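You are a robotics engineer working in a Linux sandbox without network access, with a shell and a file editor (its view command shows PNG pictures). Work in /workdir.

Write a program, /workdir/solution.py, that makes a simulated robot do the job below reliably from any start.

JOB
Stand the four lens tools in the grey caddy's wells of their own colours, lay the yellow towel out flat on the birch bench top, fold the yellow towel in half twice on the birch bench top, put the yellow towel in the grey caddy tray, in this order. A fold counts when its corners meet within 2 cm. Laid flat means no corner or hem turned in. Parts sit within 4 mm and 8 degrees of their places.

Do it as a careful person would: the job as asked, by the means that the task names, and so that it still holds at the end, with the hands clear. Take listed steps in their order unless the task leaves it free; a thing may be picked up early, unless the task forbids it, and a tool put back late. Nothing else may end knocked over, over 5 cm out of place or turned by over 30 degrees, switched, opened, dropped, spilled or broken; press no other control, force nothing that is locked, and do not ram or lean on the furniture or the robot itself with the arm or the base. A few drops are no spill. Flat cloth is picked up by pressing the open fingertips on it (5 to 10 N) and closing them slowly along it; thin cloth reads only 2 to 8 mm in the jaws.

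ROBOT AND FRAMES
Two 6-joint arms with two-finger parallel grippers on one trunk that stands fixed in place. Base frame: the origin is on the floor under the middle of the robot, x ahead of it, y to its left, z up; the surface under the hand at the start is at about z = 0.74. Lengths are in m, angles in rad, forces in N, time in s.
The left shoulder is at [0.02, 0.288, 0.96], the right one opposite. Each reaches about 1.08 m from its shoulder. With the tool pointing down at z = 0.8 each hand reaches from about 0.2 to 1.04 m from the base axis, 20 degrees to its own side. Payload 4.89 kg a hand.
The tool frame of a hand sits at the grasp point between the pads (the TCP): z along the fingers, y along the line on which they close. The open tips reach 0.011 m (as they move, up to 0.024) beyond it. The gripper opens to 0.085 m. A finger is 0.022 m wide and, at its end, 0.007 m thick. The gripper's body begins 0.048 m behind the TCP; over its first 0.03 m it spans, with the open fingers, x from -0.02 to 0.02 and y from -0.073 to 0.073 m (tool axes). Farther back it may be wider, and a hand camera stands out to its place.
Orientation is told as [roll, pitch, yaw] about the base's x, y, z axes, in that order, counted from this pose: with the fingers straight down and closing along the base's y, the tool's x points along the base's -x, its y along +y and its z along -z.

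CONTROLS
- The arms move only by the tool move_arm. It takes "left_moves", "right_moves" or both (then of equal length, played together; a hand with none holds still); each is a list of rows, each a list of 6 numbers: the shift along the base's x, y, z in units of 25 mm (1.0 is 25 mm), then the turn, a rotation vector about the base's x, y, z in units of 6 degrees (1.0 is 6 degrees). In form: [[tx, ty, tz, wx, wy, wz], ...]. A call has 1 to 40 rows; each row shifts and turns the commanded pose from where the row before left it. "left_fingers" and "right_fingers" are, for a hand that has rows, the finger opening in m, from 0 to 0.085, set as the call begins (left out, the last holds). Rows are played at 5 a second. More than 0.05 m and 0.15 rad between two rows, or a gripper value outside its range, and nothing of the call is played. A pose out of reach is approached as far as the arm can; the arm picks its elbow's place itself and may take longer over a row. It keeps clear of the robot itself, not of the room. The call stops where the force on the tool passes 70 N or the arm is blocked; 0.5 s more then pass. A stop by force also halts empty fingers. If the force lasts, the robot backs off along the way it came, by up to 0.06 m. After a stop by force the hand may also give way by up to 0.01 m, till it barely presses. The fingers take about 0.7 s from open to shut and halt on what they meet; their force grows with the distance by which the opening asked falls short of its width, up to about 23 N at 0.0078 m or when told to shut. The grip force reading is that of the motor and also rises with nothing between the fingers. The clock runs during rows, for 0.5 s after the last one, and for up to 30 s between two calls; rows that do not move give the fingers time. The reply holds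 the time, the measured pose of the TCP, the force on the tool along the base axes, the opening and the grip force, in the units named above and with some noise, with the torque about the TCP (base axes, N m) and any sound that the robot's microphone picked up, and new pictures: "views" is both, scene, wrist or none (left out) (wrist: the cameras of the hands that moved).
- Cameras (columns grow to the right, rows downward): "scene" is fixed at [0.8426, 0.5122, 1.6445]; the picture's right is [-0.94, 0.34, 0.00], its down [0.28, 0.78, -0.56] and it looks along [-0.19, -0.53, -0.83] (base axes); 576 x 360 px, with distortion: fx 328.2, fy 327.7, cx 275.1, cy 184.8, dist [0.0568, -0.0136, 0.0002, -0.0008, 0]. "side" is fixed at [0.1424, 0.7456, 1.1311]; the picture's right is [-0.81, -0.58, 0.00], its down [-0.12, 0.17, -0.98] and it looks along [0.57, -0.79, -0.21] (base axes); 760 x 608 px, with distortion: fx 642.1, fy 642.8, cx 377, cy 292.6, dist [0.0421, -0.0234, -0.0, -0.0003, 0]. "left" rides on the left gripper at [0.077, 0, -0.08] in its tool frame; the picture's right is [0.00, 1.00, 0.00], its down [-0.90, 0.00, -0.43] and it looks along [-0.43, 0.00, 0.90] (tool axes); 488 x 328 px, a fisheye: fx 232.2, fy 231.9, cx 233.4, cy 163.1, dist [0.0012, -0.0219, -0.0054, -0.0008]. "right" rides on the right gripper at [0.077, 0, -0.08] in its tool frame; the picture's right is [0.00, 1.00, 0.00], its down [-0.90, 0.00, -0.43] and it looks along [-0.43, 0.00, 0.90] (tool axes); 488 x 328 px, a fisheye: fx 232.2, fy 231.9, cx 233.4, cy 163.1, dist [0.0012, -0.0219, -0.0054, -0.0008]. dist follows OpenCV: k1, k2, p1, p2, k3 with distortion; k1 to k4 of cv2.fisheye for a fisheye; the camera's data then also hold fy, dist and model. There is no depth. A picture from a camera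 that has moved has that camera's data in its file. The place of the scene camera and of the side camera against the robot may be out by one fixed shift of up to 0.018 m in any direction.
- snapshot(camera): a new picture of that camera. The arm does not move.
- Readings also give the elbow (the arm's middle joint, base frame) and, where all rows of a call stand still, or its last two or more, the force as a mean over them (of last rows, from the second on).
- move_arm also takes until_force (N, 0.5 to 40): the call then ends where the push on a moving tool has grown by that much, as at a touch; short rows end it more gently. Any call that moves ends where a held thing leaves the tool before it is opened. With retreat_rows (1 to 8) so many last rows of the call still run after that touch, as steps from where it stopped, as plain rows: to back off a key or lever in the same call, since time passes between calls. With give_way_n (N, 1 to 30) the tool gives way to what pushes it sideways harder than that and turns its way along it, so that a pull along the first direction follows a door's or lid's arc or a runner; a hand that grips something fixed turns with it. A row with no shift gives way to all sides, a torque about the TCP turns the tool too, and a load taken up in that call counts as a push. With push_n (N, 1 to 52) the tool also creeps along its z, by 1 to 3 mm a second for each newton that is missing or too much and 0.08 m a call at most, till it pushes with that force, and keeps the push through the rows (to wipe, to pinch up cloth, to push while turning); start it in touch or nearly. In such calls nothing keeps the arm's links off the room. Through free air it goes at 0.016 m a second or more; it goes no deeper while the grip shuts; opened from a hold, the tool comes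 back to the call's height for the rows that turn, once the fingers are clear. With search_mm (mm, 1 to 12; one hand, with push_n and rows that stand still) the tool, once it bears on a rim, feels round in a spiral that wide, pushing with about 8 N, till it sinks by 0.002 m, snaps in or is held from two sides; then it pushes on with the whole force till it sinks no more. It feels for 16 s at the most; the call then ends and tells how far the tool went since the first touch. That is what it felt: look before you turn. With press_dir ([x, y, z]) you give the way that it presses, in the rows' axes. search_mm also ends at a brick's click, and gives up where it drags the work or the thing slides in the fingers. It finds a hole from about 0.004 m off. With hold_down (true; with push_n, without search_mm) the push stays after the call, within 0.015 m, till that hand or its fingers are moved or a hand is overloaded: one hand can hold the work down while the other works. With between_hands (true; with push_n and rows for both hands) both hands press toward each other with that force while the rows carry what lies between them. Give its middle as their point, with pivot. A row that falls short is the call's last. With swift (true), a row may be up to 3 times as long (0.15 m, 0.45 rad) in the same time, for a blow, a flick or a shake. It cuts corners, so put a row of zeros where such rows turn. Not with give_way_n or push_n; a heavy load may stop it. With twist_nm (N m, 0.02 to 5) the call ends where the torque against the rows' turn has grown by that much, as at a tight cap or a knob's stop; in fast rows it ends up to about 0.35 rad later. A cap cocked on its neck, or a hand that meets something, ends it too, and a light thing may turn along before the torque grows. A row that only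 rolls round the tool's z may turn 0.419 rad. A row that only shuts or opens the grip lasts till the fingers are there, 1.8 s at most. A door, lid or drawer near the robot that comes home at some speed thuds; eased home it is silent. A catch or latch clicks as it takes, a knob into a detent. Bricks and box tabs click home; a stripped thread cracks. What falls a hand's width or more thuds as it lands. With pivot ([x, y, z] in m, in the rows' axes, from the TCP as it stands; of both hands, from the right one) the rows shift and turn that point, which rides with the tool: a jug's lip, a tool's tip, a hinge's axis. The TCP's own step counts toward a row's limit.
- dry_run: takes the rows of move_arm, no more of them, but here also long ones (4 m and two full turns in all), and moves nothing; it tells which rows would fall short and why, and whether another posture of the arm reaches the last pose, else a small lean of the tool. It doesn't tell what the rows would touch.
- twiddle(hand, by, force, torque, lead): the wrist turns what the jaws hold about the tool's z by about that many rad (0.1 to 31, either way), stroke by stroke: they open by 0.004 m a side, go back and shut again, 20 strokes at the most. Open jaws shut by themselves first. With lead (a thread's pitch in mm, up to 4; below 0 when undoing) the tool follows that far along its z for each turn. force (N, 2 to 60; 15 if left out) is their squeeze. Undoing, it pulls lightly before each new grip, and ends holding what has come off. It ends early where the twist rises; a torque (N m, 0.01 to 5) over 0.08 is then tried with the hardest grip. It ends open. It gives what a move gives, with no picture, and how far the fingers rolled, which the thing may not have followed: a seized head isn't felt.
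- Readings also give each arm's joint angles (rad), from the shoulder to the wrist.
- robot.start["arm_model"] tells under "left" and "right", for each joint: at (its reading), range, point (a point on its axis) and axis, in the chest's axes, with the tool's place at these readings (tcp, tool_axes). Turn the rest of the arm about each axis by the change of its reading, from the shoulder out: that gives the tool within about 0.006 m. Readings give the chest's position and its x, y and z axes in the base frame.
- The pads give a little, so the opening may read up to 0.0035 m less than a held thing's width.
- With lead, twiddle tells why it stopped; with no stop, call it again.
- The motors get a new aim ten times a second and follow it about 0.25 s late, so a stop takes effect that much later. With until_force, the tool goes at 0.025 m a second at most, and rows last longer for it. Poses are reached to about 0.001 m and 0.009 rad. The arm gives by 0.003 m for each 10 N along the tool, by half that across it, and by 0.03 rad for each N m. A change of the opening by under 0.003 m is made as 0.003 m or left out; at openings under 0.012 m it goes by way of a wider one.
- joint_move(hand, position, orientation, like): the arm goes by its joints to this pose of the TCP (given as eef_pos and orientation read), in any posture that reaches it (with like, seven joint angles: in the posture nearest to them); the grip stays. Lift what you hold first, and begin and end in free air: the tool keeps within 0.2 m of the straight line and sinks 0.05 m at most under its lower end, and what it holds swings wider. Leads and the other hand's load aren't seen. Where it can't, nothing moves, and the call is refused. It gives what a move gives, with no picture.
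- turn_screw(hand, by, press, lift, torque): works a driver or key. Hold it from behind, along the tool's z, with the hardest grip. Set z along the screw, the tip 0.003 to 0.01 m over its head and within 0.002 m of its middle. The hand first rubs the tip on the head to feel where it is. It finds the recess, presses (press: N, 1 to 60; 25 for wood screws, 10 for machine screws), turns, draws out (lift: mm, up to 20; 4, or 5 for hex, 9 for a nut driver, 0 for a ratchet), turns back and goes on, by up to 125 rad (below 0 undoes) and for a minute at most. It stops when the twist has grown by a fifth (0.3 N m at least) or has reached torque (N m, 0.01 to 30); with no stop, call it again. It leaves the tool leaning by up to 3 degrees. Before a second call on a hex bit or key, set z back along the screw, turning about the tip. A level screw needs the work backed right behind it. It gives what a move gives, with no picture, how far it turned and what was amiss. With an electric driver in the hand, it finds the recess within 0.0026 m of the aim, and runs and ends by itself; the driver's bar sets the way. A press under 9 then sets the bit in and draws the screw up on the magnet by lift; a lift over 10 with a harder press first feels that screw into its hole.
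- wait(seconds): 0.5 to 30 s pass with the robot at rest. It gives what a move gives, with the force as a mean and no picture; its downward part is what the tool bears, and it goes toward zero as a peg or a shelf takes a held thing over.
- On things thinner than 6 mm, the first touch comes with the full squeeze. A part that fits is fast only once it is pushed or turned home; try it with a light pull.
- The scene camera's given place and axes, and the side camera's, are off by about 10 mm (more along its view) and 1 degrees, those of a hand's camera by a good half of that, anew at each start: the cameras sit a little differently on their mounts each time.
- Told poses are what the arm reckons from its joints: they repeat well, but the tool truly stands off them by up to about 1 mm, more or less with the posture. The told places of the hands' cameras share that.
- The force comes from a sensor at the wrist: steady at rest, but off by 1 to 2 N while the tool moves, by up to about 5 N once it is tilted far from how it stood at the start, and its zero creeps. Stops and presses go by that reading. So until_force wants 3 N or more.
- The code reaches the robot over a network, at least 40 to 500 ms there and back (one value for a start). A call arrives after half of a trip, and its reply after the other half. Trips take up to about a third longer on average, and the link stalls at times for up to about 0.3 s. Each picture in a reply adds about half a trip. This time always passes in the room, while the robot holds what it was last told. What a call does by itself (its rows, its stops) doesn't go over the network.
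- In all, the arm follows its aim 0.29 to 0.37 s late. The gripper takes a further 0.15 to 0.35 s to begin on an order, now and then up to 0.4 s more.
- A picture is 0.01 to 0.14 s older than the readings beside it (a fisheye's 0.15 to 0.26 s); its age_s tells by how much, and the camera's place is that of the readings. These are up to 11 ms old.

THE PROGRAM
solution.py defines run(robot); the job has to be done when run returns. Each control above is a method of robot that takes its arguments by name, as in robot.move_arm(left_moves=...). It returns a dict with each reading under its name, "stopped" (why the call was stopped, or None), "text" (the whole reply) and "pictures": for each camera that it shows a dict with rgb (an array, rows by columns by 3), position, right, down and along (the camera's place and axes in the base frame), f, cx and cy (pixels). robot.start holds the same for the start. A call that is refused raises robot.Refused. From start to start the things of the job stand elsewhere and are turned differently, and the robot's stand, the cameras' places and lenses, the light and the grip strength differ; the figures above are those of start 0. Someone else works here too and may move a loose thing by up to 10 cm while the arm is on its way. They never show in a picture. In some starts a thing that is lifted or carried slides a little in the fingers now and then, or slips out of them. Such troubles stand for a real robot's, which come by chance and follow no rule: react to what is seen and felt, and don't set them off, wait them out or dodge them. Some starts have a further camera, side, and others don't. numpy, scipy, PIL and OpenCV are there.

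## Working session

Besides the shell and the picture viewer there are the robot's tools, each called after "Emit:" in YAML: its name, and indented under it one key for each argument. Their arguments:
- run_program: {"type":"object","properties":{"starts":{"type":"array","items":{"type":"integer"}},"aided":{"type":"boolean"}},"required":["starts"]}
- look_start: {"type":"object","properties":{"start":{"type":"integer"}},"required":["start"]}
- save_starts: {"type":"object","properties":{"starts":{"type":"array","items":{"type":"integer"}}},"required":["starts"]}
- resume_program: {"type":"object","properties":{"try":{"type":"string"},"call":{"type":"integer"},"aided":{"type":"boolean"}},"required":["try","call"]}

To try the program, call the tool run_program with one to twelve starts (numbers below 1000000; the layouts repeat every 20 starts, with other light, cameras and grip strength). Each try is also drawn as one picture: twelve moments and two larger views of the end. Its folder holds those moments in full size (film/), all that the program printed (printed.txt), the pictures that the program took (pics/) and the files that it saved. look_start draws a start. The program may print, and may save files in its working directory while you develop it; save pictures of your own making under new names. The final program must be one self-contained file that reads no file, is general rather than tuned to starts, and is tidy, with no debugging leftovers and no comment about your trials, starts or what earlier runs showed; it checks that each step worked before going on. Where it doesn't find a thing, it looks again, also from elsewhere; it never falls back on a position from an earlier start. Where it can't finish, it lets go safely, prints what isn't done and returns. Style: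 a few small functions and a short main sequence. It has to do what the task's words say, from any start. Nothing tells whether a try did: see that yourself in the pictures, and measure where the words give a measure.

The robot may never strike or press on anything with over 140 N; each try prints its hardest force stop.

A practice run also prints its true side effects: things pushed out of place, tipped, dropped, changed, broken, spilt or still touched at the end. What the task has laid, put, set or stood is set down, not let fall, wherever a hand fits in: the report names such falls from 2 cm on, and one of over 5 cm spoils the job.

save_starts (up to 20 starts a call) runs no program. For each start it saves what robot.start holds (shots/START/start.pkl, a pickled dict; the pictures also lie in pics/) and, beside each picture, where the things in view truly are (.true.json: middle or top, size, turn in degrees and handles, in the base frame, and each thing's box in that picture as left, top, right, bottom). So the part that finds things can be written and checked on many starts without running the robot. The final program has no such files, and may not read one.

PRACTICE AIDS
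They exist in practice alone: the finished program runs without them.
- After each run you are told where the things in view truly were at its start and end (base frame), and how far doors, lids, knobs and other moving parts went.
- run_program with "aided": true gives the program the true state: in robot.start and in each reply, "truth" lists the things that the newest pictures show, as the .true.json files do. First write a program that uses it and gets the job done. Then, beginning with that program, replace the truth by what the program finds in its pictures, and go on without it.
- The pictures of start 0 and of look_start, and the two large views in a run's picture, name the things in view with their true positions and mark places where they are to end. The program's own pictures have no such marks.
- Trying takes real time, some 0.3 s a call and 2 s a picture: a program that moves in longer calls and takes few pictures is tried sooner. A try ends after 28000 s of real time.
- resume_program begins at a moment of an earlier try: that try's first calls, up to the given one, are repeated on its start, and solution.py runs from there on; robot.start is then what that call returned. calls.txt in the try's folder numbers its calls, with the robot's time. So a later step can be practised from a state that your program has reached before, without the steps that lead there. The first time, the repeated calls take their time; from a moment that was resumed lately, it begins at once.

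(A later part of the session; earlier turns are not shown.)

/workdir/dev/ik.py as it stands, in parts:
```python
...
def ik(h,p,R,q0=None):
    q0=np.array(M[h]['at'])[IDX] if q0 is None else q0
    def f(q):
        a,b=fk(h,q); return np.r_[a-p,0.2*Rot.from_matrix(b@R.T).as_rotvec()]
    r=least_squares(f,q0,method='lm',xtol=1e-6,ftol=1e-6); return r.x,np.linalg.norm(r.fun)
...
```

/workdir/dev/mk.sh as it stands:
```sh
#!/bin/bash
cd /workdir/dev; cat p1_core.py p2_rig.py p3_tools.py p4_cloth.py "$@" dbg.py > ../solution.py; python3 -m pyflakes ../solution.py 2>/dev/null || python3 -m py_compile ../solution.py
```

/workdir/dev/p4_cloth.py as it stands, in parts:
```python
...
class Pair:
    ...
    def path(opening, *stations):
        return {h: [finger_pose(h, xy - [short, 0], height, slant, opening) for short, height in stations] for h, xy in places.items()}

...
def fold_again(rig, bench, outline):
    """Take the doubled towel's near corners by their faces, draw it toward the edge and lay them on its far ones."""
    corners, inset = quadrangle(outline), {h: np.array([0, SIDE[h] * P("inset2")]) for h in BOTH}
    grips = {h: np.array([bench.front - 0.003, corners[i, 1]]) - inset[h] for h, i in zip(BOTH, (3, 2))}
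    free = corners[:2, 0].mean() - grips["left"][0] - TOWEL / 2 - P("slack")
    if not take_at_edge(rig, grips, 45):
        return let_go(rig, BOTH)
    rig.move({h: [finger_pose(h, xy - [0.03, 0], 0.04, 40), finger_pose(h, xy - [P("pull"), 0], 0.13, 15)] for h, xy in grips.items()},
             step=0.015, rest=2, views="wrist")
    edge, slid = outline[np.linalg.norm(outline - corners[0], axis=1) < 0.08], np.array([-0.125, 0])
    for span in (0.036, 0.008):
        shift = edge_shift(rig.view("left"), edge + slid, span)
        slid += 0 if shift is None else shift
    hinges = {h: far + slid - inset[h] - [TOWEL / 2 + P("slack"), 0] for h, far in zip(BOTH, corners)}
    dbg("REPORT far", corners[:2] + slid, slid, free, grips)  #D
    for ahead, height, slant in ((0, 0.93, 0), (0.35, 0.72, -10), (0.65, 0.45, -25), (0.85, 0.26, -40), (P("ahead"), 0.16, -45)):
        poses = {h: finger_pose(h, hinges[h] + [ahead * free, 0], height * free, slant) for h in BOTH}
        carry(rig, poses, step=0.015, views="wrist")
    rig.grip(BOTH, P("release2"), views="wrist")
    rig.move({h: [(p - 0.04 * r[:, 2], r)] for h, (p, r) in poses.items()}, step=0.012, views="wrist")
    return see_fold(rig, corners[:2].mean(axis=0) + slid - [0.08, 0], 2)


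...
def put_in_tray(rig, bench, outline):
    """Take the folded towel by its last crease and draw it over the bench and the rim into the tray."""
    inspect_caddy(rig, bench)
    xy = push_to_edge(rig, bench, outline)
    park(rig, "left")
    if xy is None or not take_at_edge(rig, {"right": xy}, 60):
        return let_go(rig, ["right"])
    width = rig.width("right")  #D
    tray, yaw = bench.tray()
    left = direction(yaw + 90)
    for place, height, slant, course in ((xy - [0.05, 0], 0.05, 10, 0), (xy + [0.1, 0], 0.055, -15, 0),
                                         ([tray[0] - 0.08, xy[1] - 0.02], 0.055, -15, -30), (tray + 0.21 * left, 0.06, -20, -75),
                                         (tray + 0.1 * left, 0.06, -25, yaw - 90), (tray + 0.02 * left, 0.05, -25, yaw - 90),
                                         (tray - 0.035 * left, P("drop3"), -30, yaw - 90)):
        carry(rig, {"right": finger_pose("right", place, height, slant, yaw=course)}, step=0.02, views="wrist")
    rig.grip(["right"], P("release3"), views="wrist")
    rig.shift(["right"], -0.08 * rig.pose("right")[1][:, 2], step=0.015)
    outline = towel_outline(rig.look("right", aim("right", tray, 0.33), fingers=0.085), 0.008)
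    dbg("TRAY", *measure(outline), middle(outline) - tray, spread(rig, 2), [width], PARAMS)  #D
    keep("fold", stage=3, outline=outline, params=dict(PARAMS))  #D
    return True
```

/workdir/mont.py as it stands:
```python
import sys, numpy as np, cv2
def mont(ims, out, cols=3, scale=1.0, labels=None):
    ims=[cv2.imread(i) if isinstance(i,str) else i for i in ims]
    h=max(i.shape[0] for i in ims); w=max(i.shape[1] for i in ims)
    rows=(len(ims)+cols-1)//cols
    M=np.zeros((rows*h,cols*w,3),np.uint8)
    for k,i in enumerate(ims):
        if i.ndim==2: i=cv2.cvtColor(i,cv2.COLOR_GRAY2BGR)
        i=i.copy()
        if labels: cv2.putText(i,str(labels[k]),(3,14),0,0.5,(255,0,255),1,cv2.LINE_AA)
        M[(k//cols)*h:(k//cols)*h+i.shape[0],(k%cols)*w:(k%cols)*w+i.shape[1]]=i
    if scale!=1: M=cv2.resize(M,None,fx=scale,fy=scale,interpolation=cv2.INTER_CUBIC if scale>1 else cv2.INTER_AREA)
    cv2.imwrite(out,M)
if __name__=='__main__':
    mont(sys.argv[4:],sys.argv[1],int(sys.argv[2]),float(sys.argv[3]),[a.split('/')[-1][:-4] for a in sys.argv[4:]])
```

View /workdir/runs/041_start8/film.png

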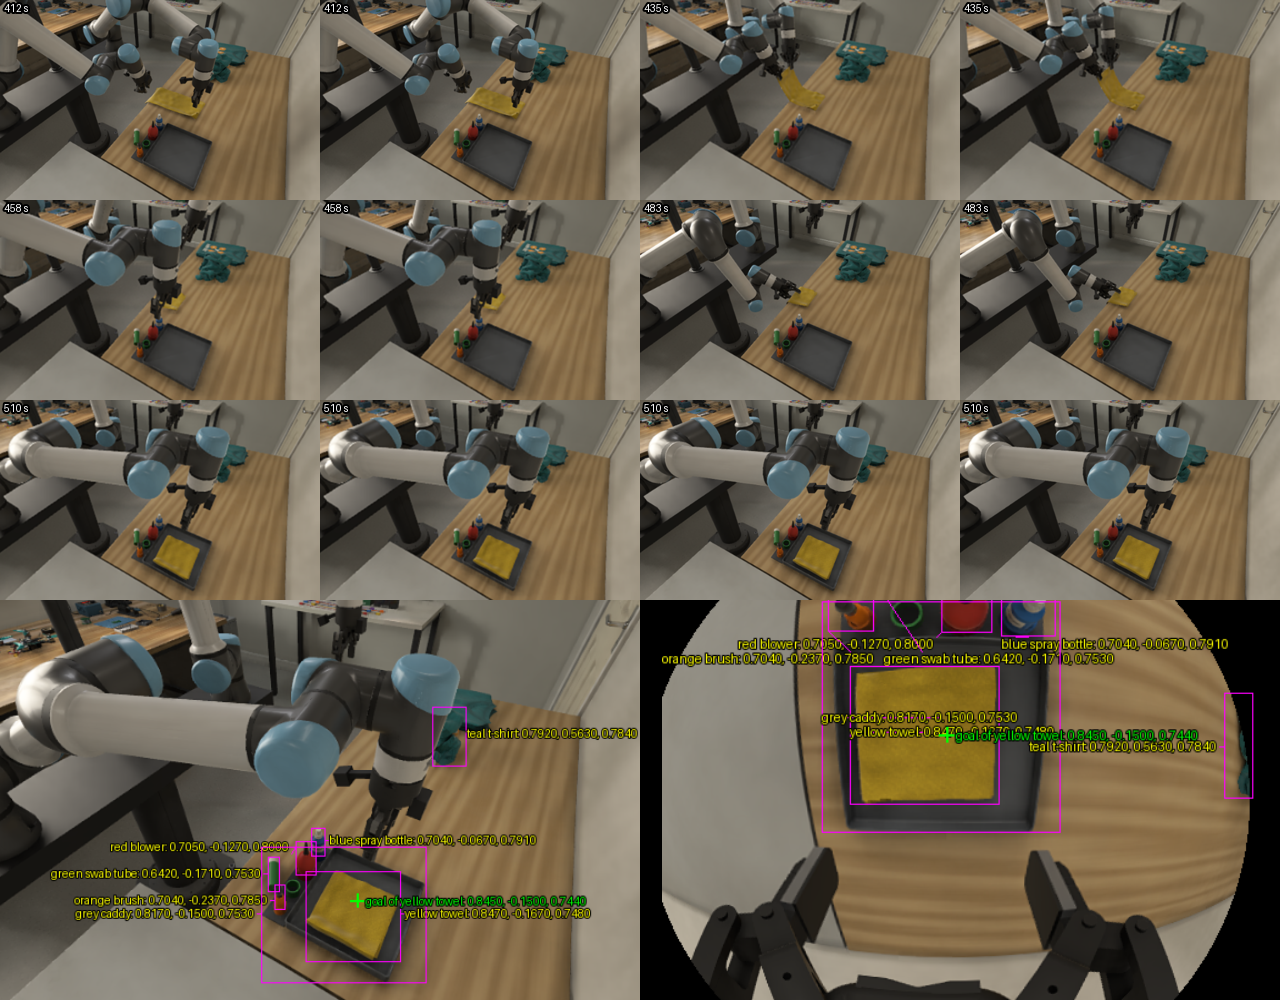

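```bash
cd /workdir/dev; cut -c1-230 ../runs/041_start8/dbg.txt; cat fl.py seq.py
```

```text
REPORT 19:01:21 {'stage': 3}
#1 t=453.1 r=3 5 L [0.79, 0.2188, 1.0975] [0, 9, 0] F[-0.7, 0.3, -0.1] w0.0853/0 R [0.6036, -0.2501, 1.02] [0, 0, 0] F[0.7, -0.4, 0.1] w0.0853/0 {'views': 'wrist', 'left_fingers': 0.085, 'right_fingers': 0.085}
      towel [[0.731, 0.225, 0.741], [0.726, 0.233, 0.741], [0.732, 0.233, 0.742], [0.719, 0.229, 0.745]] 0.761 0.26
#2 t=455.2 r=7 5 L [0.7076, 0.154, 1.096] [0, 12, 0] F[-0.6, 0.1, 0.0] w0.0853/0 R [0.5025, -0.2503, 1.0203] [0, 0, 0] F[1.0, -0.1, 0.4] w0.0853/0 {'views': 'wrist', 'left_fingers': 0.085, 'right_fingers': 0.085}
REPORT front -0.1435
#3 t=458.0 r=10 9 R [0.7628, -0.1505, 0.9795] [0, 0, 0] F[0.6, -0.4, 0.5] w0.0853/0 {'views': 'wrist'}
#4 t=460.3 r=14 7 R [0.6028, -0.1514, 0.91] [0, -38, 0] F[0.2, 1.0, 0.0] w0.0853/0 {'views': 'wrist'}
inspect [-0.0002, -0.0007, 0.0107] [0.0007, 0.0005, 0.007]
   feet [0.001, -0.018, 0.002, 0.001]
REPORT push 0.0579 0.0124
#5 t=462.8 r=17 7 L [0.7543, 0.1562, 0.8144] [0, 0, 0] F[-0.5, -0.3, -0.3] w0.0705/0 {'left_fingers': 0.07}
#6 t=466.3 r=22 7 L [0.7535, 0.1562, 0.7564] [0, 0, 0] F[-0.6, -0.4, 0.9] w0.0705/0 {'views': 'wrist', 'until_force': 4} stopped in row 7 (left hand): the force on the tool changed by as much as was asked; the commanded pose now l
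#7 t=469.0 r=33 9 L [0.6844, 0.1559, 0.7561] [0, 0, 0] F[1.9, 0.2, 2.9] w0.0705/0 {'views': 'wrist', 'push_n': 3, 'press_dir': [0, 0, -1]}
      towel [[0.673, 0.225, 0.741], [0.668, 0.233, 0.741], [0.672, 0.233, 0.743], [0.659, 0.229, 0.745]] 0.761 0.22
#8 t=470.4 r=37 3 L [0.6939, 0.1562, 0.8149] [0, 0, 0] F[-0.4, -0.1, -0.2] w0.0705/0 {}
#9 t=472.6 r=41 7 L [0.6558, 0.1544, 1.0063] [0, 12, 0] F[-0.7, -0.1, -0.1] w0.0853/0 R [0.4493, -0.2498, 1.0205] [0, 0, 0] F[1.0, 0.4, 0.0] w0.0853/0 {'views': 'wrist', 'left_fingers': 0.085, 'right_fingers': 0.085}
      towel [[0.673, 0.225, 0.741], [0.668, 0.233, 0.741], [0.672, 0.233, 0.742], [0.659, 0.23, 0.745]] 0.761 0.22
REPORT push -0.0004 -0.0174
#10 t=475.7 r=43 9 L [0.5003, 0.4799, 1.01] [0, 0, 0] F[-0.1, -0.3, -0.3] w0.0853/0 {}
#11 t=480.1 r=47 18 R [0.5034, 0.1478, 0.7427] [-61, -8, 104] F[-0.3, 2.4, -0.4] w0.0753/0 {'views': 'wrist', 'right_fingers': 0.075}
#12 t=483.4 r=55 7 R [0.564, 0.1483, 0.743] [-61, -8, 104] F[-0.7, 2.4, -1.2] w0.0753/0 {'views': 'both', 'until_force': 5}
      towel [[0.673, 0.225, 0.741], [0.668, 0.233, 0.741], [0.671, 0.234, 0.743], [0.657, 0.23, 0.745]] 0.761 0.21
#13 t=484.9 r=62 3 R [0.5531, 0.1468, 0.7546] [-61, -8, 104] F[-1.7, 2.0, -1.4] w0.0505/1 {'views': 'wrist', 'right_fingers': 0.05}
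      towel [[0.673, 0.225, 0.741], [0.668, 0.233, 0.741], [0.671, 0.233, 0.743], [0.658, 0.23, 0.745]] 0.762 0.21
#14 t=486.4 r=68 3 R [0.5437, 0.1468, 0.7581] [-61, -8, 104] F[0.1, 2.5, -0.7] w0.0235/0 {'views': 'wrist', 'right_fingers': 0.024}
      towel [[0.673, 0.224, 0.741], [0.667, 0.233, 0.741], [0.67, 0.233, 0.743], [0.656, 0.229, 0.745]] 0.765 0.21
#15 t=489.1 r=80 5 R [0.5371, 0.1459, 0.7577] [-61, -8, 104] F[0.7, 2.6, -0.6] w0.0081/29 {'views': 'wrist', 'right_fingers': 0.0}
      towel [[0.663, 0.221, 0.741], [0.658, 0.23, 0.741], [0.66, 0.23, 0.743], [0.646, 0.227, 0.745]] 0.767 0.21
#16 t=491.4 r=95 7 R [0.5025, 0.1459, 0.8121] [-10, -16, 93] F[1.2, 0.6, -1.3] w0.0076/28 {'views': 'wrist'}
      towel [[0.586, 0.221, 0.741], [0.581, 0.23, 0.741], [0.585, 0.23, 0.743], [0.573, 0.227, 0.745]] 0.82 0.16
#17 t=494.1 r=113 9 R [0.6625, 0.1454, 0.8182] [15, -15, 86] F[1.2, -0.5, -0.5] w0.0076/27 {'views': 'wrist'}
      towel [[0.581, 0.223, 0.741], [0.592, 0.23, 0.743], [0.596, 0.23, 0.742], [0.612, 0.228, 0.742]] 0.825 0.15
#18 t=496.4 r=125 6 R [0.7678, 0.1248, 0.8169] [16, -16, 56] F[0.5, -0.1, -1.1] w0.0073/27 {'views': 'wrist'}
      towel [[0.723, 0.232, 0.741], [0.736, 0.233, 0.743], [0.74, 0.232, 0.742], [0.752, 0.223, 0.742]] 0.823 0.16
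#19 t=498.5 r=137 6 R [0.8389, 0.0513, 0.8217] [21, -15, 9] F[0.4, 1.2, -1.9] w0.0073/26 {'views': 'wrist'}
      towel [[0.884, 0.156, 0.741], [0.893, 0.149, 0.743], [0.895, 0.145, 0.741], [0.899, 0.13, 0.742]] 0.828 0.15
#20 t=500.6 r=149 6 R [0.8388, -0.0588, 0.8213] [26, -14, -6] F[0.6, 1.3, -1.1] w0.0073/25 {'views': 'wrist'}
      towel [[0.91, 0.036, 0.741], [0.918, 0.029, 0.742], [0.918, 0.026, 0.741], [0.918, 0.01, 0.742]] 0.827 0.16
#21 t=502.5 r=158 5 R [0.8391, -0.1384, 0.811] [26, -14, -7] F[0.4, 1.3, -2.3] w0.0073/26 {'views': 'wrist'}
      towel [[0.916, -0.039, 0.746], [0.919, -0.044, 0.747], [0.92, -0.046, 0.745], [0.92, -0.059, 0.745]] 0.816 0.17
#22 t=504.2 r=168 4 R [0.8395, -0.1961, 0.7817] [31, -14, -8] F[0.7, 1.7, -1.4] w0.0073/26 {'views': 'wrist'}
      towel [[0.916, -0.083, 0.747], [0.92, -0.086, 0.747], [0.92, -0.088, 0.746], [0.921, -0.1, 0.746]] 0.787 0.2
#23 t=505.9 r=176 1 R [0.8395, -0.196, 0.7816] [31, -14, -8] F[0.3, 1.3, -1.1] w0.0351/0 {'views': 'wrist', 'right_fingers': 0.035}
      towel [[0.916, -0.082, 0.746], [0.92, -0.086, 0.747], [0.92, -0.088, 0.746], [0.921, -0.1, 0.746]] 0.78 0.21
#24 t=508.0 r=185 6 R [0.8182, -0.2352, 0.8481] [31, -14, -8] F[0.5, 0.9, -1.8] w0.0351/0 {}
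#25 t=510.2 r=189 7 R [0.8646, -0.1486, 0.981] [0, 3, 0] F[0.2, -0.6, -0.6] w0.0853/0 {'views': 'wrist', 'right_fingers': 0.085}
      towel [[0.916, -0.085, 0.748], [0.92, -0.086, 0.747], [0.92, -0.088, 0.746], [0.921, -0.1, 0.746]] 0.764 0.26
TRAY [0.1623, 0.1558, 0.1576, 0.1577] [0.0029, 0.0021, 0.0027, 0.0045] [-0.0019, -0.0194] ('TRUE', [2, 4, 5, 12, 14, 16], 0.764) [0.0081] {'sweep': 0.2, 'wipe': 0.02, 'height': 0.004, 'release': 0.06, 'along': 0.025, 'inset': 0.01
import sys,re,glob,ast,numpy as np
r=sys.argv[1]; f=glob.glob('../runs/%s_start%s/dbg.txt'%tuple((r.split('.')+['*'])[:2]))[0]
lo,hi=(int(a) for a in sys.argv[2].split('-')) if len(sys.argv)>2 else (0,9999); n=0
for l in open(f):
    l=l.rstrip()
    if l.startswith('#'):
        n=int(l.split()[0][1:])
        if not lo<=n<=hi: continue
        hs=re.findall(r'([LR]) (\[[^\]]*\]) (\[[^\]]*\]) F(\[[^\]]*\]) w([\d.]+)/(\d+)',l)
        tail=l.split('}',1)[1][:90] if '}' in l else ''
        print('\n#%d'%n,*['%s %d,%d,%d w%d/%s'%(h,*np.round(1000*(np.array(ast.literal_eval(p))-[0,0,0.764])),round(1e4*float(w)),g) for h,p,o,F,w,g in hs],tail,end='')
    elif not lo<=n<=hi: continue
    elif l.startswith('      towel'):
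        c=np.array(ast.literal_eval(re.search(r'\[\[.*\]\]',l)[0]))-[0,0,0.74]; print('  |',' '.join('%d,%d,%d'%tuple(np.round(1000*x)) for x in c),end='')
    elif l.startswith(('FOLD','TRAY','GIVE','ROUND','Trace')): print('\n'+l.split('{')[0],end='')
import sys,pickle; sys.path.insert(0,'..')
from mont import *
# seq.py cols scale RUN.START:cams:n1-n2 (whole pictures)
ims=[];lab=[]
for a in sys.argv[3:]:
    run,cam,ns=a.split(':'); ns=[int(n) for n in ns.split(',')] if '-' not in ns else range(int(ns.split('-')[0]),int(ns.split('-')[1])+1)
    r,s=run.split('.')
    for e in pickle.load(open(f'../runs/{r}_start{s}/log.pkl','rb')):
        if e['tag']=='pic' and e['n'] in ns:
            for c in cam.split(','):
                if c in e['st']['pictures']:
                    im=e['st']['pictures'][c]['rgb'][...,::-1][20:328,60:420]
                    im=(255*(im/255.)**0.8).astype(np.uint8)
                    ims.append(cv2.resize(im,None,fx=float(sys.argv[2]),fy=float(sys.argv[2]),interpolation=cv2.INTER_CUBIC)); lab.append(f"{s} #{e['n']} {c[0]}")
mont(ims,'/tmp/a.png',int(sys.argv[1]),1,lab)
```

```bash
cd /workdir/runs; for r in 027 028 029 030 031 032 033 034; do for d in ${r}_start*; do [ -f $d/dbg.txt ] && echo -n "$d:$(grep -c 'left the tool' $d/dbg.txt)/$(grep -c '^PINCH' $d/dbg.txt) "; done; echo; done; grep -h 'left the tool' 03[0-4]_start*/dbg.txt | cut -c1-330 | head -30; ls -d 03* 04* | tr '\n' ' '
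```

```text
027_start8:0/0 
028_start8:1/4 
029_start8:0/2 
030_start56:1/0 030_start57:0/4 030_start58:1/10 030_start59:1/9 030_start60:0/5 030_start61:1/7 030_start62:0/0 030_start63:1/9 030_start66:0/6 030_start67:0/0 030_start68:0/0 030_start69:0/0 
031_start8:0/0 
032_start8:0/2 
033_start8:1/1 
034_start8:0/1 
#18 t=52.5 r=82 8 R [0.6692, -0.3682, 0.8568] [0, 0, 0] F[-0.1, 0.1, 0.1] w0.0000/18 {'views': 'wrist'} stopped in row 6 (right hand): the held thing left the tool; the commanded pose is now the measured one
#136 t=321.3 r=1013 2 L [0.6072, 0.3125, 0.7782] [-2, 0, 22] F[-0.2, -0.4, -0.2] w0.0000/22 R [0.6544, 0.065, 0.7728] [2, 0, 1] F[0.3, -0.1, -0.7] w0.0032/14 {'views': 'wrist'} stopped in row 2 (left hand): the held thing left the tool; the commanded pose is now the measured one
#126 t=325.0 r=886 2 L [0.7395, 0.3528, 0.7747] [-2, 0, 25] F[0.1, -0.2, -0.7] w0.0000/23 R [0.7477, 0.0952, 0.773] [2, 0, -8] F[-0.6, 0.3, -0.3] w0.0023/22 {'views': 'wrist'} stopped in row 2 (left hand): the held thing left the tool; the commanded pose is now the measured one
#79 t=220.1 r=534 2 L [0.712, 0.2578, 0.7747] [-2, 0, 26] F[-0.1, -0.1, 0.6] w0.0032/27 R [0.8045, 0.0959, 0.7742] [2, 0, 22] F[0.4, 0.8, 0.7] w0.0000/22 {'views': 'wrist'} stopped in row 2 (right hand): the held thing left the tool; the commanded pose is now the measured one
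#84 t=234.0 r=581 2 L [0.5602, 0.3831, 0.7747] [-2, 0, 61] F[-0.1, 0.1, -0.4] w0.0042/3 R [0.6832, 0.1985, 0.774] [2, 0, 21] F[0.2, 0.0, 0.1] w0.0000/17 {'views': 'wrist'} stopped in row 2 (right hand): the held thing left the tool; the commanded pose is now the measured one
#7 t=433.7 r=85 9 L [0.7834, 0.2548, 0.8763] [0, -4, -165] F[-1.0, 0.1, -0.4] w0.0092/12 R [0.6719, 0.2211, 0.8775] [0, -28, 15] F[0.1, 1.0, -0.8] w0.0051/0 {'views': 'wrist'} stopped in row 6 (right hand): the held thing left the tool; the commanded pose is now the measured one
030_start56 030_start57 030_start58 030_start59 030_start60 030_start61 030_start62 030_start63 030_start66 030_start67 030_start68 030_start69 031_start8 032_start8 033_start8 034_start8 035_start8 036_start8 037_start8 038_start8 039_start8 040_start8 041_start8 
```

```bash
cd /workdir/dev; cat st.py; cat mock.py; cat rounds.py folds.py
```

```text
import sys,glob,re,ast
keys=sys.argv[2].split(',') if len(sys.argv)>2 else []
for d in sorted(glob.glob('../runs/%s_start*'%sys.argv[1]),key=lambda r:int(r.split('start')[-1])):
    out=''; t=0
    for l in open(d+'/dbg.txt'):
        if l.startswith('#'): t=l.split()[1][2:-2]
        mm=lambda s:' '.join('%d'%round(1000*x) for x in ast.literal_eval(s))
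        P=ast.literal_eval(l[l.index('{'):]) if l.startswith(('FOLD','TRAY')) and '{' in l else {}
        if l.startswith('pick'): out+=' '+l.split()[1][0]
        elif l.startswith('   touch'): out+='.'
        elif l.startswith('   feet'): out+=' feet(%s)'%mm(l[8:].replace('nan','9'))
        elif l.startswith('ROUND'): out+=' %s%s'%(l.split()[2],'*' if 'True' in l else '')
        elif l.startswith('   way'): out+=' D'
        elif l.startswith('PINCH') and 'w0.000' in l: out+=' miss'
        elif l.startswith(('FOLD','TRAY')):
            a=re.findall(r'\[[^\[\]]*\]',l.split('{')[0]); tr=re.search(r"\('TRUE'.*?\)",l)
            out+='\n     %s t=%s sides %s gaps %s %s %s %s\n    '%(l.split()[0],t,mm(a[0]),mm(a[1]),tr[0][9:-1] if tr else None,mm(a[-1]),{k:P[k] for k in keys if k[-1]==l[4:5].replace(' ','3')})
        elif l.startswith(('GIVE','Trace')): out+=' '+l.strip()
    print(d.split('start')[-1]+':',re.sub(r'\n\s*\n','\n',out).rstrip())
"""Kinematic stand-in with painted pictures: only for catching exceptions and unreachable poses."""
import sys,pickle,os,time; import numpy as np, cv2
from scipy.spatial.transform import Rotation as Rot
os.makedirs('/tmp/mock',exist_ok=True); src=open('/workdir/solution.py').read(); os.chdir('/tmp/mock')
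S={}; exec(compile(src,'/workdir/solution.py','exec'),S)
sys.path.insert(0,'/workdir/dev'); import ik
Q={h:None for h in ('left','right')}
bx,by=(float(a) for a in sys.argv[1:3]); front=bx-0.3325; wells=np.array([front+0.134,by-0.5,0])
st0=pickle.load(open('/workdir/shots/0/start.pkl','rb')); P0=st0['pictures']['left']
COL=dict(red=(170,35,40),orange=(210,100,20),green=(40,120,50),blue=(30,80,170))
class Refused(Exception): pass
class Mock:
    Refused=Refused
    def __init__(s):
        s.p={h:np.array(st0[h+'_eef_pos']) for h in ('left','right')}; s.R={h:S['DOWN'].copy() for h in s.p}; s.w={h:0.085 for h in s.p}
        s.tools={c:np.array([front+0.05,wells[1]-0.1+0.1*i,0.74]) for i,c in enumerate(COL)}; s.held=None; s.t=0; s.n=0; s.cloth={h:False for h in s.p}
        c=np.array([front+0.19,wells[1]+0.34]); a=0.156
        T=S['turn']([0,0,1],-20)[:2,:2]; sq=[(a,a),(a,-a),(-a,-a),(-a,a)]
        s.shapes=[c+np.array(q) for q in ([(0.1,0),(0.03,0.03),(0,0.1),(-0.1,0.02),(-0.02,-0.1)],[(-0.14,0.21),(-0.14,-0.21),(0.08,0.02)])+([(a,a),(a,-a),(-a+0.03,-a),(-a+0.03,a)],)+(sq,)*int(sys.argv[3])+(np.array([(a,a/2),(a,-a/2),(-a,-a/2),(-a,a/2)])+[-0.062,0.0],np.array(sq)/2+[-0.1,-0.03],[(0.17,-0.26),(0.17,-0.42),(0.01,-0.42),(0.01,-0.26)])]
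        s.start=s.state('both',[])
    def pic(s,h):
        R,p=s.R[h],s.p[h]; ax=np.array([[0,1,0],[-0.9026,0,-0.4305],[-0.4305,0,0.9026]])@R.T
        d=dict(P0,position=p+R@[0.077,0,-0.08],right=ax[0],down=ax[1],along=ax[2]); v=S['View'](d,np.zeros(6))
        im=np.full((328,488,3),90,np.uint8); px=np.mgrid[0:328,0:488][::-1].reshape(2,-1).T
        if not hasattr(s,'loc'): s.loc=v.rays(px)@ax.T
        r=s.loc@ax; xy=v.place[:2]+r[:,:2]*((0.74-v.place[2])/np.minimum(r[:,2:],-1e-3)); f=im.reshape(-1,3)
        f[(xy[:,0]>front)&(xy[:,0]<front+0.665)&(xy[:,1]>by-0.7)&(xy[:,1]<by+0.7)]=(190,157,107)
        f[(abs(xy[:,0]-wells[0]-0.114)<0.14)&(abs(xy[:,1]-wells[1])<0.118)]=(60,60,62)
        f[np.linalg.norm(xy-[front+0.22,wells[1]+0.66],axis=1)<0.1]=(30,110,110)
        m=cv2.fillPoly(np.zeros((2000,2000),np.uint8),[np.round((s.shapes[0]+[0,1])*1000).astype(np.int32)],1)
        ij=np.clip(np.round((xy+[0,1])*1000),0,1999).astype(int); f[m[ij[:,1],ij[:,0]]>0]=(190,160,45)
        a=np.linspace(0,6.283,24); ring=np.c_[np.cos(a),np.sin(a),0*a]; discs=[]
        for c,t in S['TOOLS'].items():
            discs+=[(np.r_[S['well_place'](wells,c),0.74+z],t.well_radius/1000,COL[c]) for z in np.linspace(0.003,0.0265,12)]
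            pr=np.array(t.profile)/1000
            discs+=[(s.tools[c]+[0,0,z],np.interp(z,*pr.T),COL[c] if z<=pr[t.coloured-1,0] else (220,220,220)) for z in np.linspace(0,pr[-1,0],40)]
        for c,r,col in sorted(discs,key=lambda d:d[0][2]):
            q=v.project(c+r*ring)
            if abs(q).max()<900: cv2.fillConvexPoly(im,np.round(q*16).astype(np.int32),col,cv2.LINE_AA,4)
        return dict(d,rgb=im)
    def state(s,views,hands,stopped=None):
        d=dict(t=s.t,stopped=stopped,text='',pictures={h:s.pic(h) for h in (s.p if views=='both' else hands if views=='wrist' else [])})
        for h in s.p:
            d.update({h+'_eef_pos':s.p[h].round(4).tolist(),h+'_orientation':Rot.from_matrix(s.R[h]@S['DOWN']).as_euler('xyz').round(3).tolist(),h+'_ft_force':[0,0,0],h+'_moment':[0,0,0],h+'_gripper_width':s.w[h],h+'_gripper_force':0 if s.w[h]>0.01 and not (s.held and h=="right") else 30})
        return d
    def snapshot(s,camera): return dict(stopped=None,text='',pictures={camera:s.pic(camera)})
    def move_arm(s,views='none',**k):
        hands=[h for h in s.p if h+'_moves' in k]; stopped=None; drop=False
        assert len({len(k[h+'_moves']) for h in hands})==1
        for h in hands:
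            rows=np.array(k[h+'_moves']); assert len(rows)<=40 and np.linalg.norm(rows[:,:3],axis=1).max()<=2 and np.linalg.norm(rows[:,3:],axis=1).max()*6<=8.59
            w=k.get(h+'_fingers')
            if w is not None:
                assert 0<=w<=0.085; s.w[h]=w
                near=[c for c,q in s.tools.items() if np.linalg.norm(q[:2]-s.p[h][:2])<0.01 and s.p[h][2]<q[2]+0.08]
                if w==0 and near: s.held=near[0]; s.w[h]=S['TOOLS'][near[0]].grip_width
                elif w==0: s.cloth[h]='push_n' in k or s.p[h][0]<front+0.03; s.w[h]=0.002*s.cloth[h]
                else:
                    drop|=s.cloth[h]; s.cloth[h]=False
                    if h=='right': s.held=None
                s.pre={**getattr(s,'pre',{}),h:w}
            for i,r in enumerate(rows):
                d=r[:3]*0.025
                if 'until_force' in k and ((s.held and s.tools[s.held][2]+d[2]<0.743) or (s.cloth[h] and i>4 and len(hands)>1)): stopped='force'; break
                s.p[h]=s.p[h]+d; s.R[h]=Rot.from_rotvec(r[3:]*6,degrees=True).as_matrix()@s.R[h]
                if h=='right' and s.held: s.tools[s.held]=s.tools[s.held]+d
                if np.linalg.norm(S['wrist_joints'](h,s.p[h],s.R[h])[-1]-S['shoulder'](h))>0.815: print('REACH',s.n+1,i,h,s.p[h].round(3),s.R[h][:,2].round(2))
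                if i%4==3 or i==len(rows)-1:
                    Q[h],e=ik.ik(h,s.p[h],s.R[h],Q[h]); m=ik.margin(h,Q[h])
                    if m[0]<0.02 or e>0.002: print('JOINT',s.n+1,i,h,s.p[h].round(3),s.R[h][:,2].round(2),round(m[0],2),m[1],round(e,3))
            if 'push_n' in k: s.p[h][2]=0.7655
            if k.get('push_n')==3: s.shapes[0]=s.shapes[0]+[rows[:,0].sum()*0.025+0.012,0]
        if drop and len(s.shapes)>1: s.shapes.pop(0)
        if not S['arms_apart']({h:(s.p[h],s.R[h]) for h in s.p}): print('NEAR',s.n+1)
        s.t+=0.6+0.2*len(rows); s.n+=1
        return s.state(views,hands,stopped)
S['run'](Mock()); print('done')
import sys,pickle,glob; sys.path.insert(0,'..')
from mont import *
dbg=print; keep=lambda *a,**k:None
exec(''.join(open(f).read() for f in 'p1_core.py p2_rig.py p3_tools.py p4_cloth.py'.split()))
def topdown(v,c,half=0.26,res=0.002,z=0.003):
    a=np.arange(half,-half,-res); X,Y=np.meshgrid(c[0]+a,c[1]+a,indexing='ij')
    im=sample(np.ascontiguousarray(v.picture['rgb'][...,::-1]),v.project(np.dstack([X,Y,np.full(X.shape,TABLE+z)]))).copy()
    f=lambda p:(int(round((c[1]+half-p[1])/res)),int(round((c[0]+half-p[0])/res)))
    return im,f
def towel(st): return next((t for t in st.get('truth') or [] if t['name']=='yellow towel'),None)
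def panels(run,half=0.23,res=0.002):
    L=pickle.load(open(run+'/log.pkl','rb')); out=[]; lab=[]; last=None
    m=[e for e in L if e['tag']=='mounts'][0]
    for e in L:
        if e['tag']=='pic' and 'left' in e['st']['pictures']: last=e
        if e['tag']=='plan':
            v=View(last['st']['pictures']['left'],m['mounts']['left']); o=e['outline']
            im,f=topdown(v,(o.max(0)+o.min(0))/2,half,res)
            t=towel(last['st'])
            if t:
                for k,p in enumerate(t['own_corners']): cv2.circle(im,f(p),3,(0,0,255),1)
            for h,p in e['plans'].items():
                d=(p['rotation']@[0,p['opening']/2,0])[:2]; cv2.line(im,f(p['xy']-d),f(p['xy']+d),(255,0,0) if h=='left' else (0,140,0),2)
            out.append(im); lab.append('%s #%d %.2f/%.2f'%(run.split('start')[-1],last['n'],cover(o),t['lies_open'] if t else 0))
    return out,lab
if __name__=='__main__':
    runs=sorted(glob.glob('../runs/%s_start*'%sys.argv[1]),key=lambda r:int(r.split('start')[-1].split('_')[0]))
    if len(sys.argv)>2: runs=[r for r in runs if r.split('start')[-1] in sys.argv[2].split(',')]
    P=[panels(r) for r in runs]; P=[p for p in P if p[0]]; n=min(10,max(len(p[0]) for p in P)); ims=[];labs=[]
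    for o,l in P:
        pad=(-len(o))%n; ims+=o+[np.zeros((9,9,3),np.uint8)]*pad; labs+=l+['']*pad
    mont(ims,'/tmp/a.png',n,float(sys.argv[3]) if len(sys.argv)>3 else 0.85,labs)
import sys; a=sys.argv; sys.argv=['x']
exec(open('rounds.py').read().split("if __name__")[0])
runs=sorted(glob.glob('../runs/%s_start*'%a[1]),key=lambda r:int(r.split('start')[-1]))
if len(a)>2 and a[2]!='-': runs=[r for r in runs if r.split('start')[-1] in a[2].split(',')]
ims=[];labs=[]
for run in runs:
    L=pickle.load(open(run+'/log.pkl','rb')); m=[e for e in L if e['tag']=='mounts']
    if not m: continue
    m=m[0]; last=None; flat=None
    for e in L:
        if e['tag']=='pic': last=e
        if e['tag']=='plan' and not e['plans']: flat=(last,e)
        if e['tag']=='fold':
            for l,x in ([flat] if e['stage']==1 and flat else [])+[(last,e)]:
                h='left' if 'left' in l['st']['pictures'] and x.get('stage')!=3 else 'right'
                if h not in l['st']['pictures']: h='left'
                v=View(l['st']['pictures'][h],m['mounts'][h]); o=x['outline']; half=0.19 if x.get('stage',0)<2 else 0.125
                im,f=topdown(v,(o.max(0)+o.min(0))/2,half,half/190); im=(255*(im/255.)**0.85).astype(np.uint8); t=towel(l['st'])
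                if t:
                    for k,p in enumerate(t['own_corners']): cv2.circle(im,f(p),3,[(0,0,255),(255,0,0),(0,128,0),(0,0,0)][k],1)
                ims.append(im); labs.append('%s #%d'%(run.split('start')[-1],l['n']))
mont(ims,'/tmp/a.png',int(a[3]) if len(a)>3 else 4,float(a[4]) if len(a)>4 else 1,labs)
```

```bash
cd /workdir/dev; sed -i 's/(tray - 0.035 \* left, P("drop3")/(tray - 0.022 * left, P("drop3")/; s/(tray + 0.02 \* left, 0.05/(tray + 0.03 * left, 0.05/' p4_cloth.py; ./mk.sh e8.py; for b in "0.753 0.3" "0.803 0.35" "0.802 0.15" "0.952 0.3" "0.902 0.15"; do echo "== $b"; python3 mock.py $b 1 2>&1 | tail -14; done; cat ik.py
```

```text
== 0.753 0.3
JOINT 151 17 left [0.389 0.199 0.74 ] [ 0.68 -0.28 -0.68] -0.02 4 0.0
JOINT 156 3 left [0.372 0.202 0.798] [ 0.62 -0.28 -0.74] -0.01 3 0.0
done
== 0.803 0.35
JOINT 156 3 left [0.422 0.252 0.798] [ 0.62 -0.28 -0.74] 0.01 3 0.0
done
== 0.802 0.15
done
== 0.952 0.3
done
== 0.902 0.15
done
import pickle,glob,numpy as np
from scipy.spatial.transform import Rotation as Rot
from scipy.optimize import least_squares
_s=pickle.load(open('/workdir/shots/0/start.pkl','rb')); M=_s['arm_model']; IDX=[0,1,3,4,5,6]
def fk(h,q,joints=False):
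    m=M[h]; R=np.eye(3); t=np.zeros(3); pts=[]
    for k,i in enumerate(IDX):
        a=np.array(m['axis'][i]); a=a/np.linalg.norm(a); p=np.array(m['point'][i]); pts.append(R@p+t+[0,0,0.96])
        r=Rot.from_rotvec(a*(q[k]-m['at'][i])).as_matrix(); t=t+R@(p-r@p); R=R@r
    if joints: return pts
    return R@m['tcp']+t+[0,0,0.96], R@np.array(m['tool_axes']).T
def ik(h,p,R,q0=None):
    q0=np.array(M[h]['at'])[IDX] if q0 is None else q0
    def f(q):
        a,b=fk(h,q); return np.r_[a-p,0.2*Rot.from_matrix(b@R.T).as_rotvec()]
    r=least_squares(f,q0,method='lm',xtol=1e-6,ftol=1e-6); return r.x,np.linalg.norm(r.fun)
def margin(h,q):
    rg=np.array(M[h]['range'])[IDX]; m=np.minimum(q-rg[:,0],rg[:,1]-q); return m.min(),IDX[m.argmin()]
def track(h,p,R,n=8):
    q=np.array(M[h]['at'])[IDX]; p0,R0=fk(h,q); rv=Rot.from_matrix(R@R0.T).as_rotvec()
    for t in np.linspace(0,1,n+1)[1:]: q,e=ik(h,p0+t*(p-p0),Rot.from_rotvec(t*rv).as_matrix()@R0,q)
    return q,e
```

```bash
cd /workdir/dev; sed -i 's/finger_pose(h, xy - \[0.03, 0\], 0.04, 40)/finger_pose(h, xy - [0.03, 0], 0.045, 33)/' p4_cloth.py; sed -i 's/if not take_at_edge(rig, grips, 45)/if not take_at_edge(rig, grips, 43)/' p4_cloth.py; ./mk.sh e8.py; for b in "0.753 0.3" "0.803 0.35" ; do echo "== $b"; python3 mock.py $b 1 2>&1 | tail -14; done; python3 - <<'PY'
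import sys; sys.path.insert(0,'/workdir/dev')
import ik, numpy as np
print(np.round(ik.M['left']['range'],2).tolist()); print(np.round(ik.M['right']['range'],2).tolist())
PY
```

```text
== 0.753 0.3
JOINT 156 3 left [0.374 0.202 0.804] [ 0.52 -0.28 -0.81] 0.0 3 0.0
done
== 0.803 0.35
done
[[-2.97, 2.97], [-1.66, 1.95], [0.0, 0.0], [0.03, 2.86], [-1.15, 4.76], [-2.97, 2.97], [-3.05, 3.05]]
[[-2.97, 2.97], [-1.66, 1.95], [0.0, 0.0], [0.03, 2.86], [-1.15, 4.76], [-2.97, 2.97], [-3.05, 3.05]]
```

```bash
cd /workdir; python3 - <<'PY'
import json,glob
f=sorted(glob.glob('shots/0/pics/*scene*.true.json'))[0]
d=json.load(open(f))
for t in (d if isinstance(d,list) else d.get('things',d)):
    if 'caddy' in t['name'] or 'towel' in t['name'] or 'bench' in t['name']: print(t)
PY
cd dev; sed -i 's/finger_pose(h, xy - \[0.03, 0\], 0.045, 33)/finger_pose(h, xy - [0.025, 0], 0.05, 28)/' p4_cloth.py; ./mk.sh e8.py; python3 mock.py 0.753 0.3 1 | tail; python3 st.py 030 | cut -c1-260
```

```text
{'name': 'yellow towel', 'centre': [0.748, 0.044, 0.758], 'corners': [[0.66, 0.116, 0.747], [0.645, -0.047, 0.75], [0.851, 0.005, 0.751], [0.814, 0.11, 0.771]], 'top_z': 0.805, 'own_corners': [[0.78, 0.047, 0.741], [0.851, 0.005, 0.751], [0.65, 0.012, 0.741], [0.66, 0.116, 0.747]], 'lies_open': 0.25, 'box': [214, 191, 283, 249]}
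{'name': 'birch bench top', 'top': [0.852, 0.2, 0.74], 'size': [1.34, 0.665], 'yaw': -90.0}
{'name': 'grey caddy tray', 'top': [0.795, -0.3, 0.744], 'size': [0.226, 0.216], 'yaw': -90.0}
{'name': 'grey caddy', 'centre': [0.767, -0.3, 0.753], 'size': [0.236, 0.283, 0.026], 'yaw': -90.0, 'tilt': 0, 'foot_top_z': [0.74, 0.766], 'box': [169, 117, 262, 184]}
done
56:  o feet(-16 -18 -27 -30) o feet(-17 -18 -28 -30) o feet(-16 -18 -27 -30) o feet(-16 -18 -27 -30) o feet(-17 -18 -27 -30) o feet(-16 -18 -28 -30) o feet(-17 -18 -28 -30) o feet(-16 -18 -28 -30) GIVEUP not in its well: orange brush, green swab tube, blue spr
57:  o. g. b. r. feet(2 4 -5 1) feet(1 4 -8 1) feet(1 3 -5 1) feet(1 3 -5 1) feet(1 3 -6 1) feet(1 3 -6 1) feet(1 4 -4 1) 0.31 D 0.55 D 0.68 D 0.78 D 0.78 GIVEUP time
58:  o. g. b. r. feet(0 1 2 0) 0.31 D 0.39 D 0.77 D 0.72 D 0.68 D 0.76 miss D 0.79 1.01*
     FOLD1 t=418 sides 315 161 321 157 gaps 2 0 5 8 [5, 19], 0.758 2 2 {}
     FOLD2 t=462 sides 161 168 157 163 gaps 4 2 5 4 [6, 6, 12, 14, 17, 20], 0.768 6 4 {}
     TRAY t=487 sides 155 154 161 156 gaps 3 3 3 4 [1, 6, 6, 26, 31, 32], 0.771 1000 6000 6000 26000 31000 32000 {}
59:  o. g. b. r. feet(2 3 -3 1) 0.26 D 0.64 D 0.75 D 0.81 miss D 0.84 miss D 0.85 miss D 0.83 GIVEUP time
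60:  o....... g.. b. r. feet(2 4 2 1) 0.25 D 0.30 0.20 D 0.49 D 0.73 0.98 D 0.86 GIVEUP time
61:  o. g. b. r... feet(1 4 0 0) 0.26 D 0.62 miss D 0.80 D 0.82 1.00*
     FOLD1 t=371 sides 316 160 316 158 gaps 2 1 7 2 [10, 18], 0.757 2 3 {}
     FOLD2 t=421 sides 158 171 167 147 gaps 5 4 19 6 [17, 18, 24, 30, 41, 44], 0.766 4 4 {}
     TRAY t=453 sides 140 156 168 165 gaps 4 1 4 14 [15, 15, 21, 27, 34, 39], 0.782 15000 15000 21000 27000 34000 39000 {}
62:  o... g. b. r. feet(1 1 -12 0) feet(2 2 -13 0) feet(1 2 -15 0) feet(1 1 -15 0) feet(2 2 -13 0) feet(1 2 -13 0) feet(2 2 -13 1) feet(2 1 -14 -1) GIVEUP not in its well: blue spray bottle
63:  o. g. b. r. feet(1 3 -3 1) 0.24 miss D 0.41 miss D 0.49 D 0.38 D 0.81 1.01*
     FOLD1 t=423 sides 318 159 316 158 gaps 2 1 8 6 [6, 7], 0.755 3 3 {}
     FOLD2 t=474 sides 160 160 162 161 gaps 5 2 3 5 [4, 5, 7, 7, 8, 9], 0.762 5 5 {}
     TRAY t=503 sides 154 154 162 165 gaps 4 6 2 13 [2, 6, 7, 22, 24, 27], 0.774 2000 6000 7000 22000 24000 27000 {}
66:  o. b. r. g. feet(2 2 2 0) 0.27 D 0.64 D 0.81 D 0.83 1.01*
     FOLD1 t=348 sides 317 159 328 158 gaps 2 0 5 12 [10, 19], 0.757 3 3 {}
     FOLD2 t=400 sides 166 179 168 165 gaps 3 9 14 4 [14, 19, 21, 34, 48, 54], 0.761 3 4 {}
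     TRAY t=433 sides 172 168 194 156 gaps 3 1 15 2 [12, 32, 36, 39, 68, 70], 0.775 12000 32000 36000 39000 68000 70000 {}
67:  o... g. b. r. feet(1 2 -13 1) feet(1 2 -13 2) feet(0 2 -12 1) feet(0 2 -12 1) feet(0 3 -13 1) feet(1 3 -11 1) feet(1 3 -12 1) feet(0 2 -11 1) GIVEUP not in its well: blue spray bottle
68:  o... g... b........................ feet(1 3 -27 -30) b........................ feet(1 3 -26 -30) b. r. feet(1 3 -5 1) feet(1 3 -6 1) feet(2 2 -5 1) b feet(1 2 1 2) GIVEUP time
69:  o. g. b. r... feet(3 4 -9 0) feet(2 3 -10 1) feet(2 3 -10 1) feet(3 3 -10 0) feet(3 4 -9 0) feet(2 3 -11 1) feet(2 4 -10 0) feet(2 3 -10 0) GIVEUP not in its well: blue spray bottle
```

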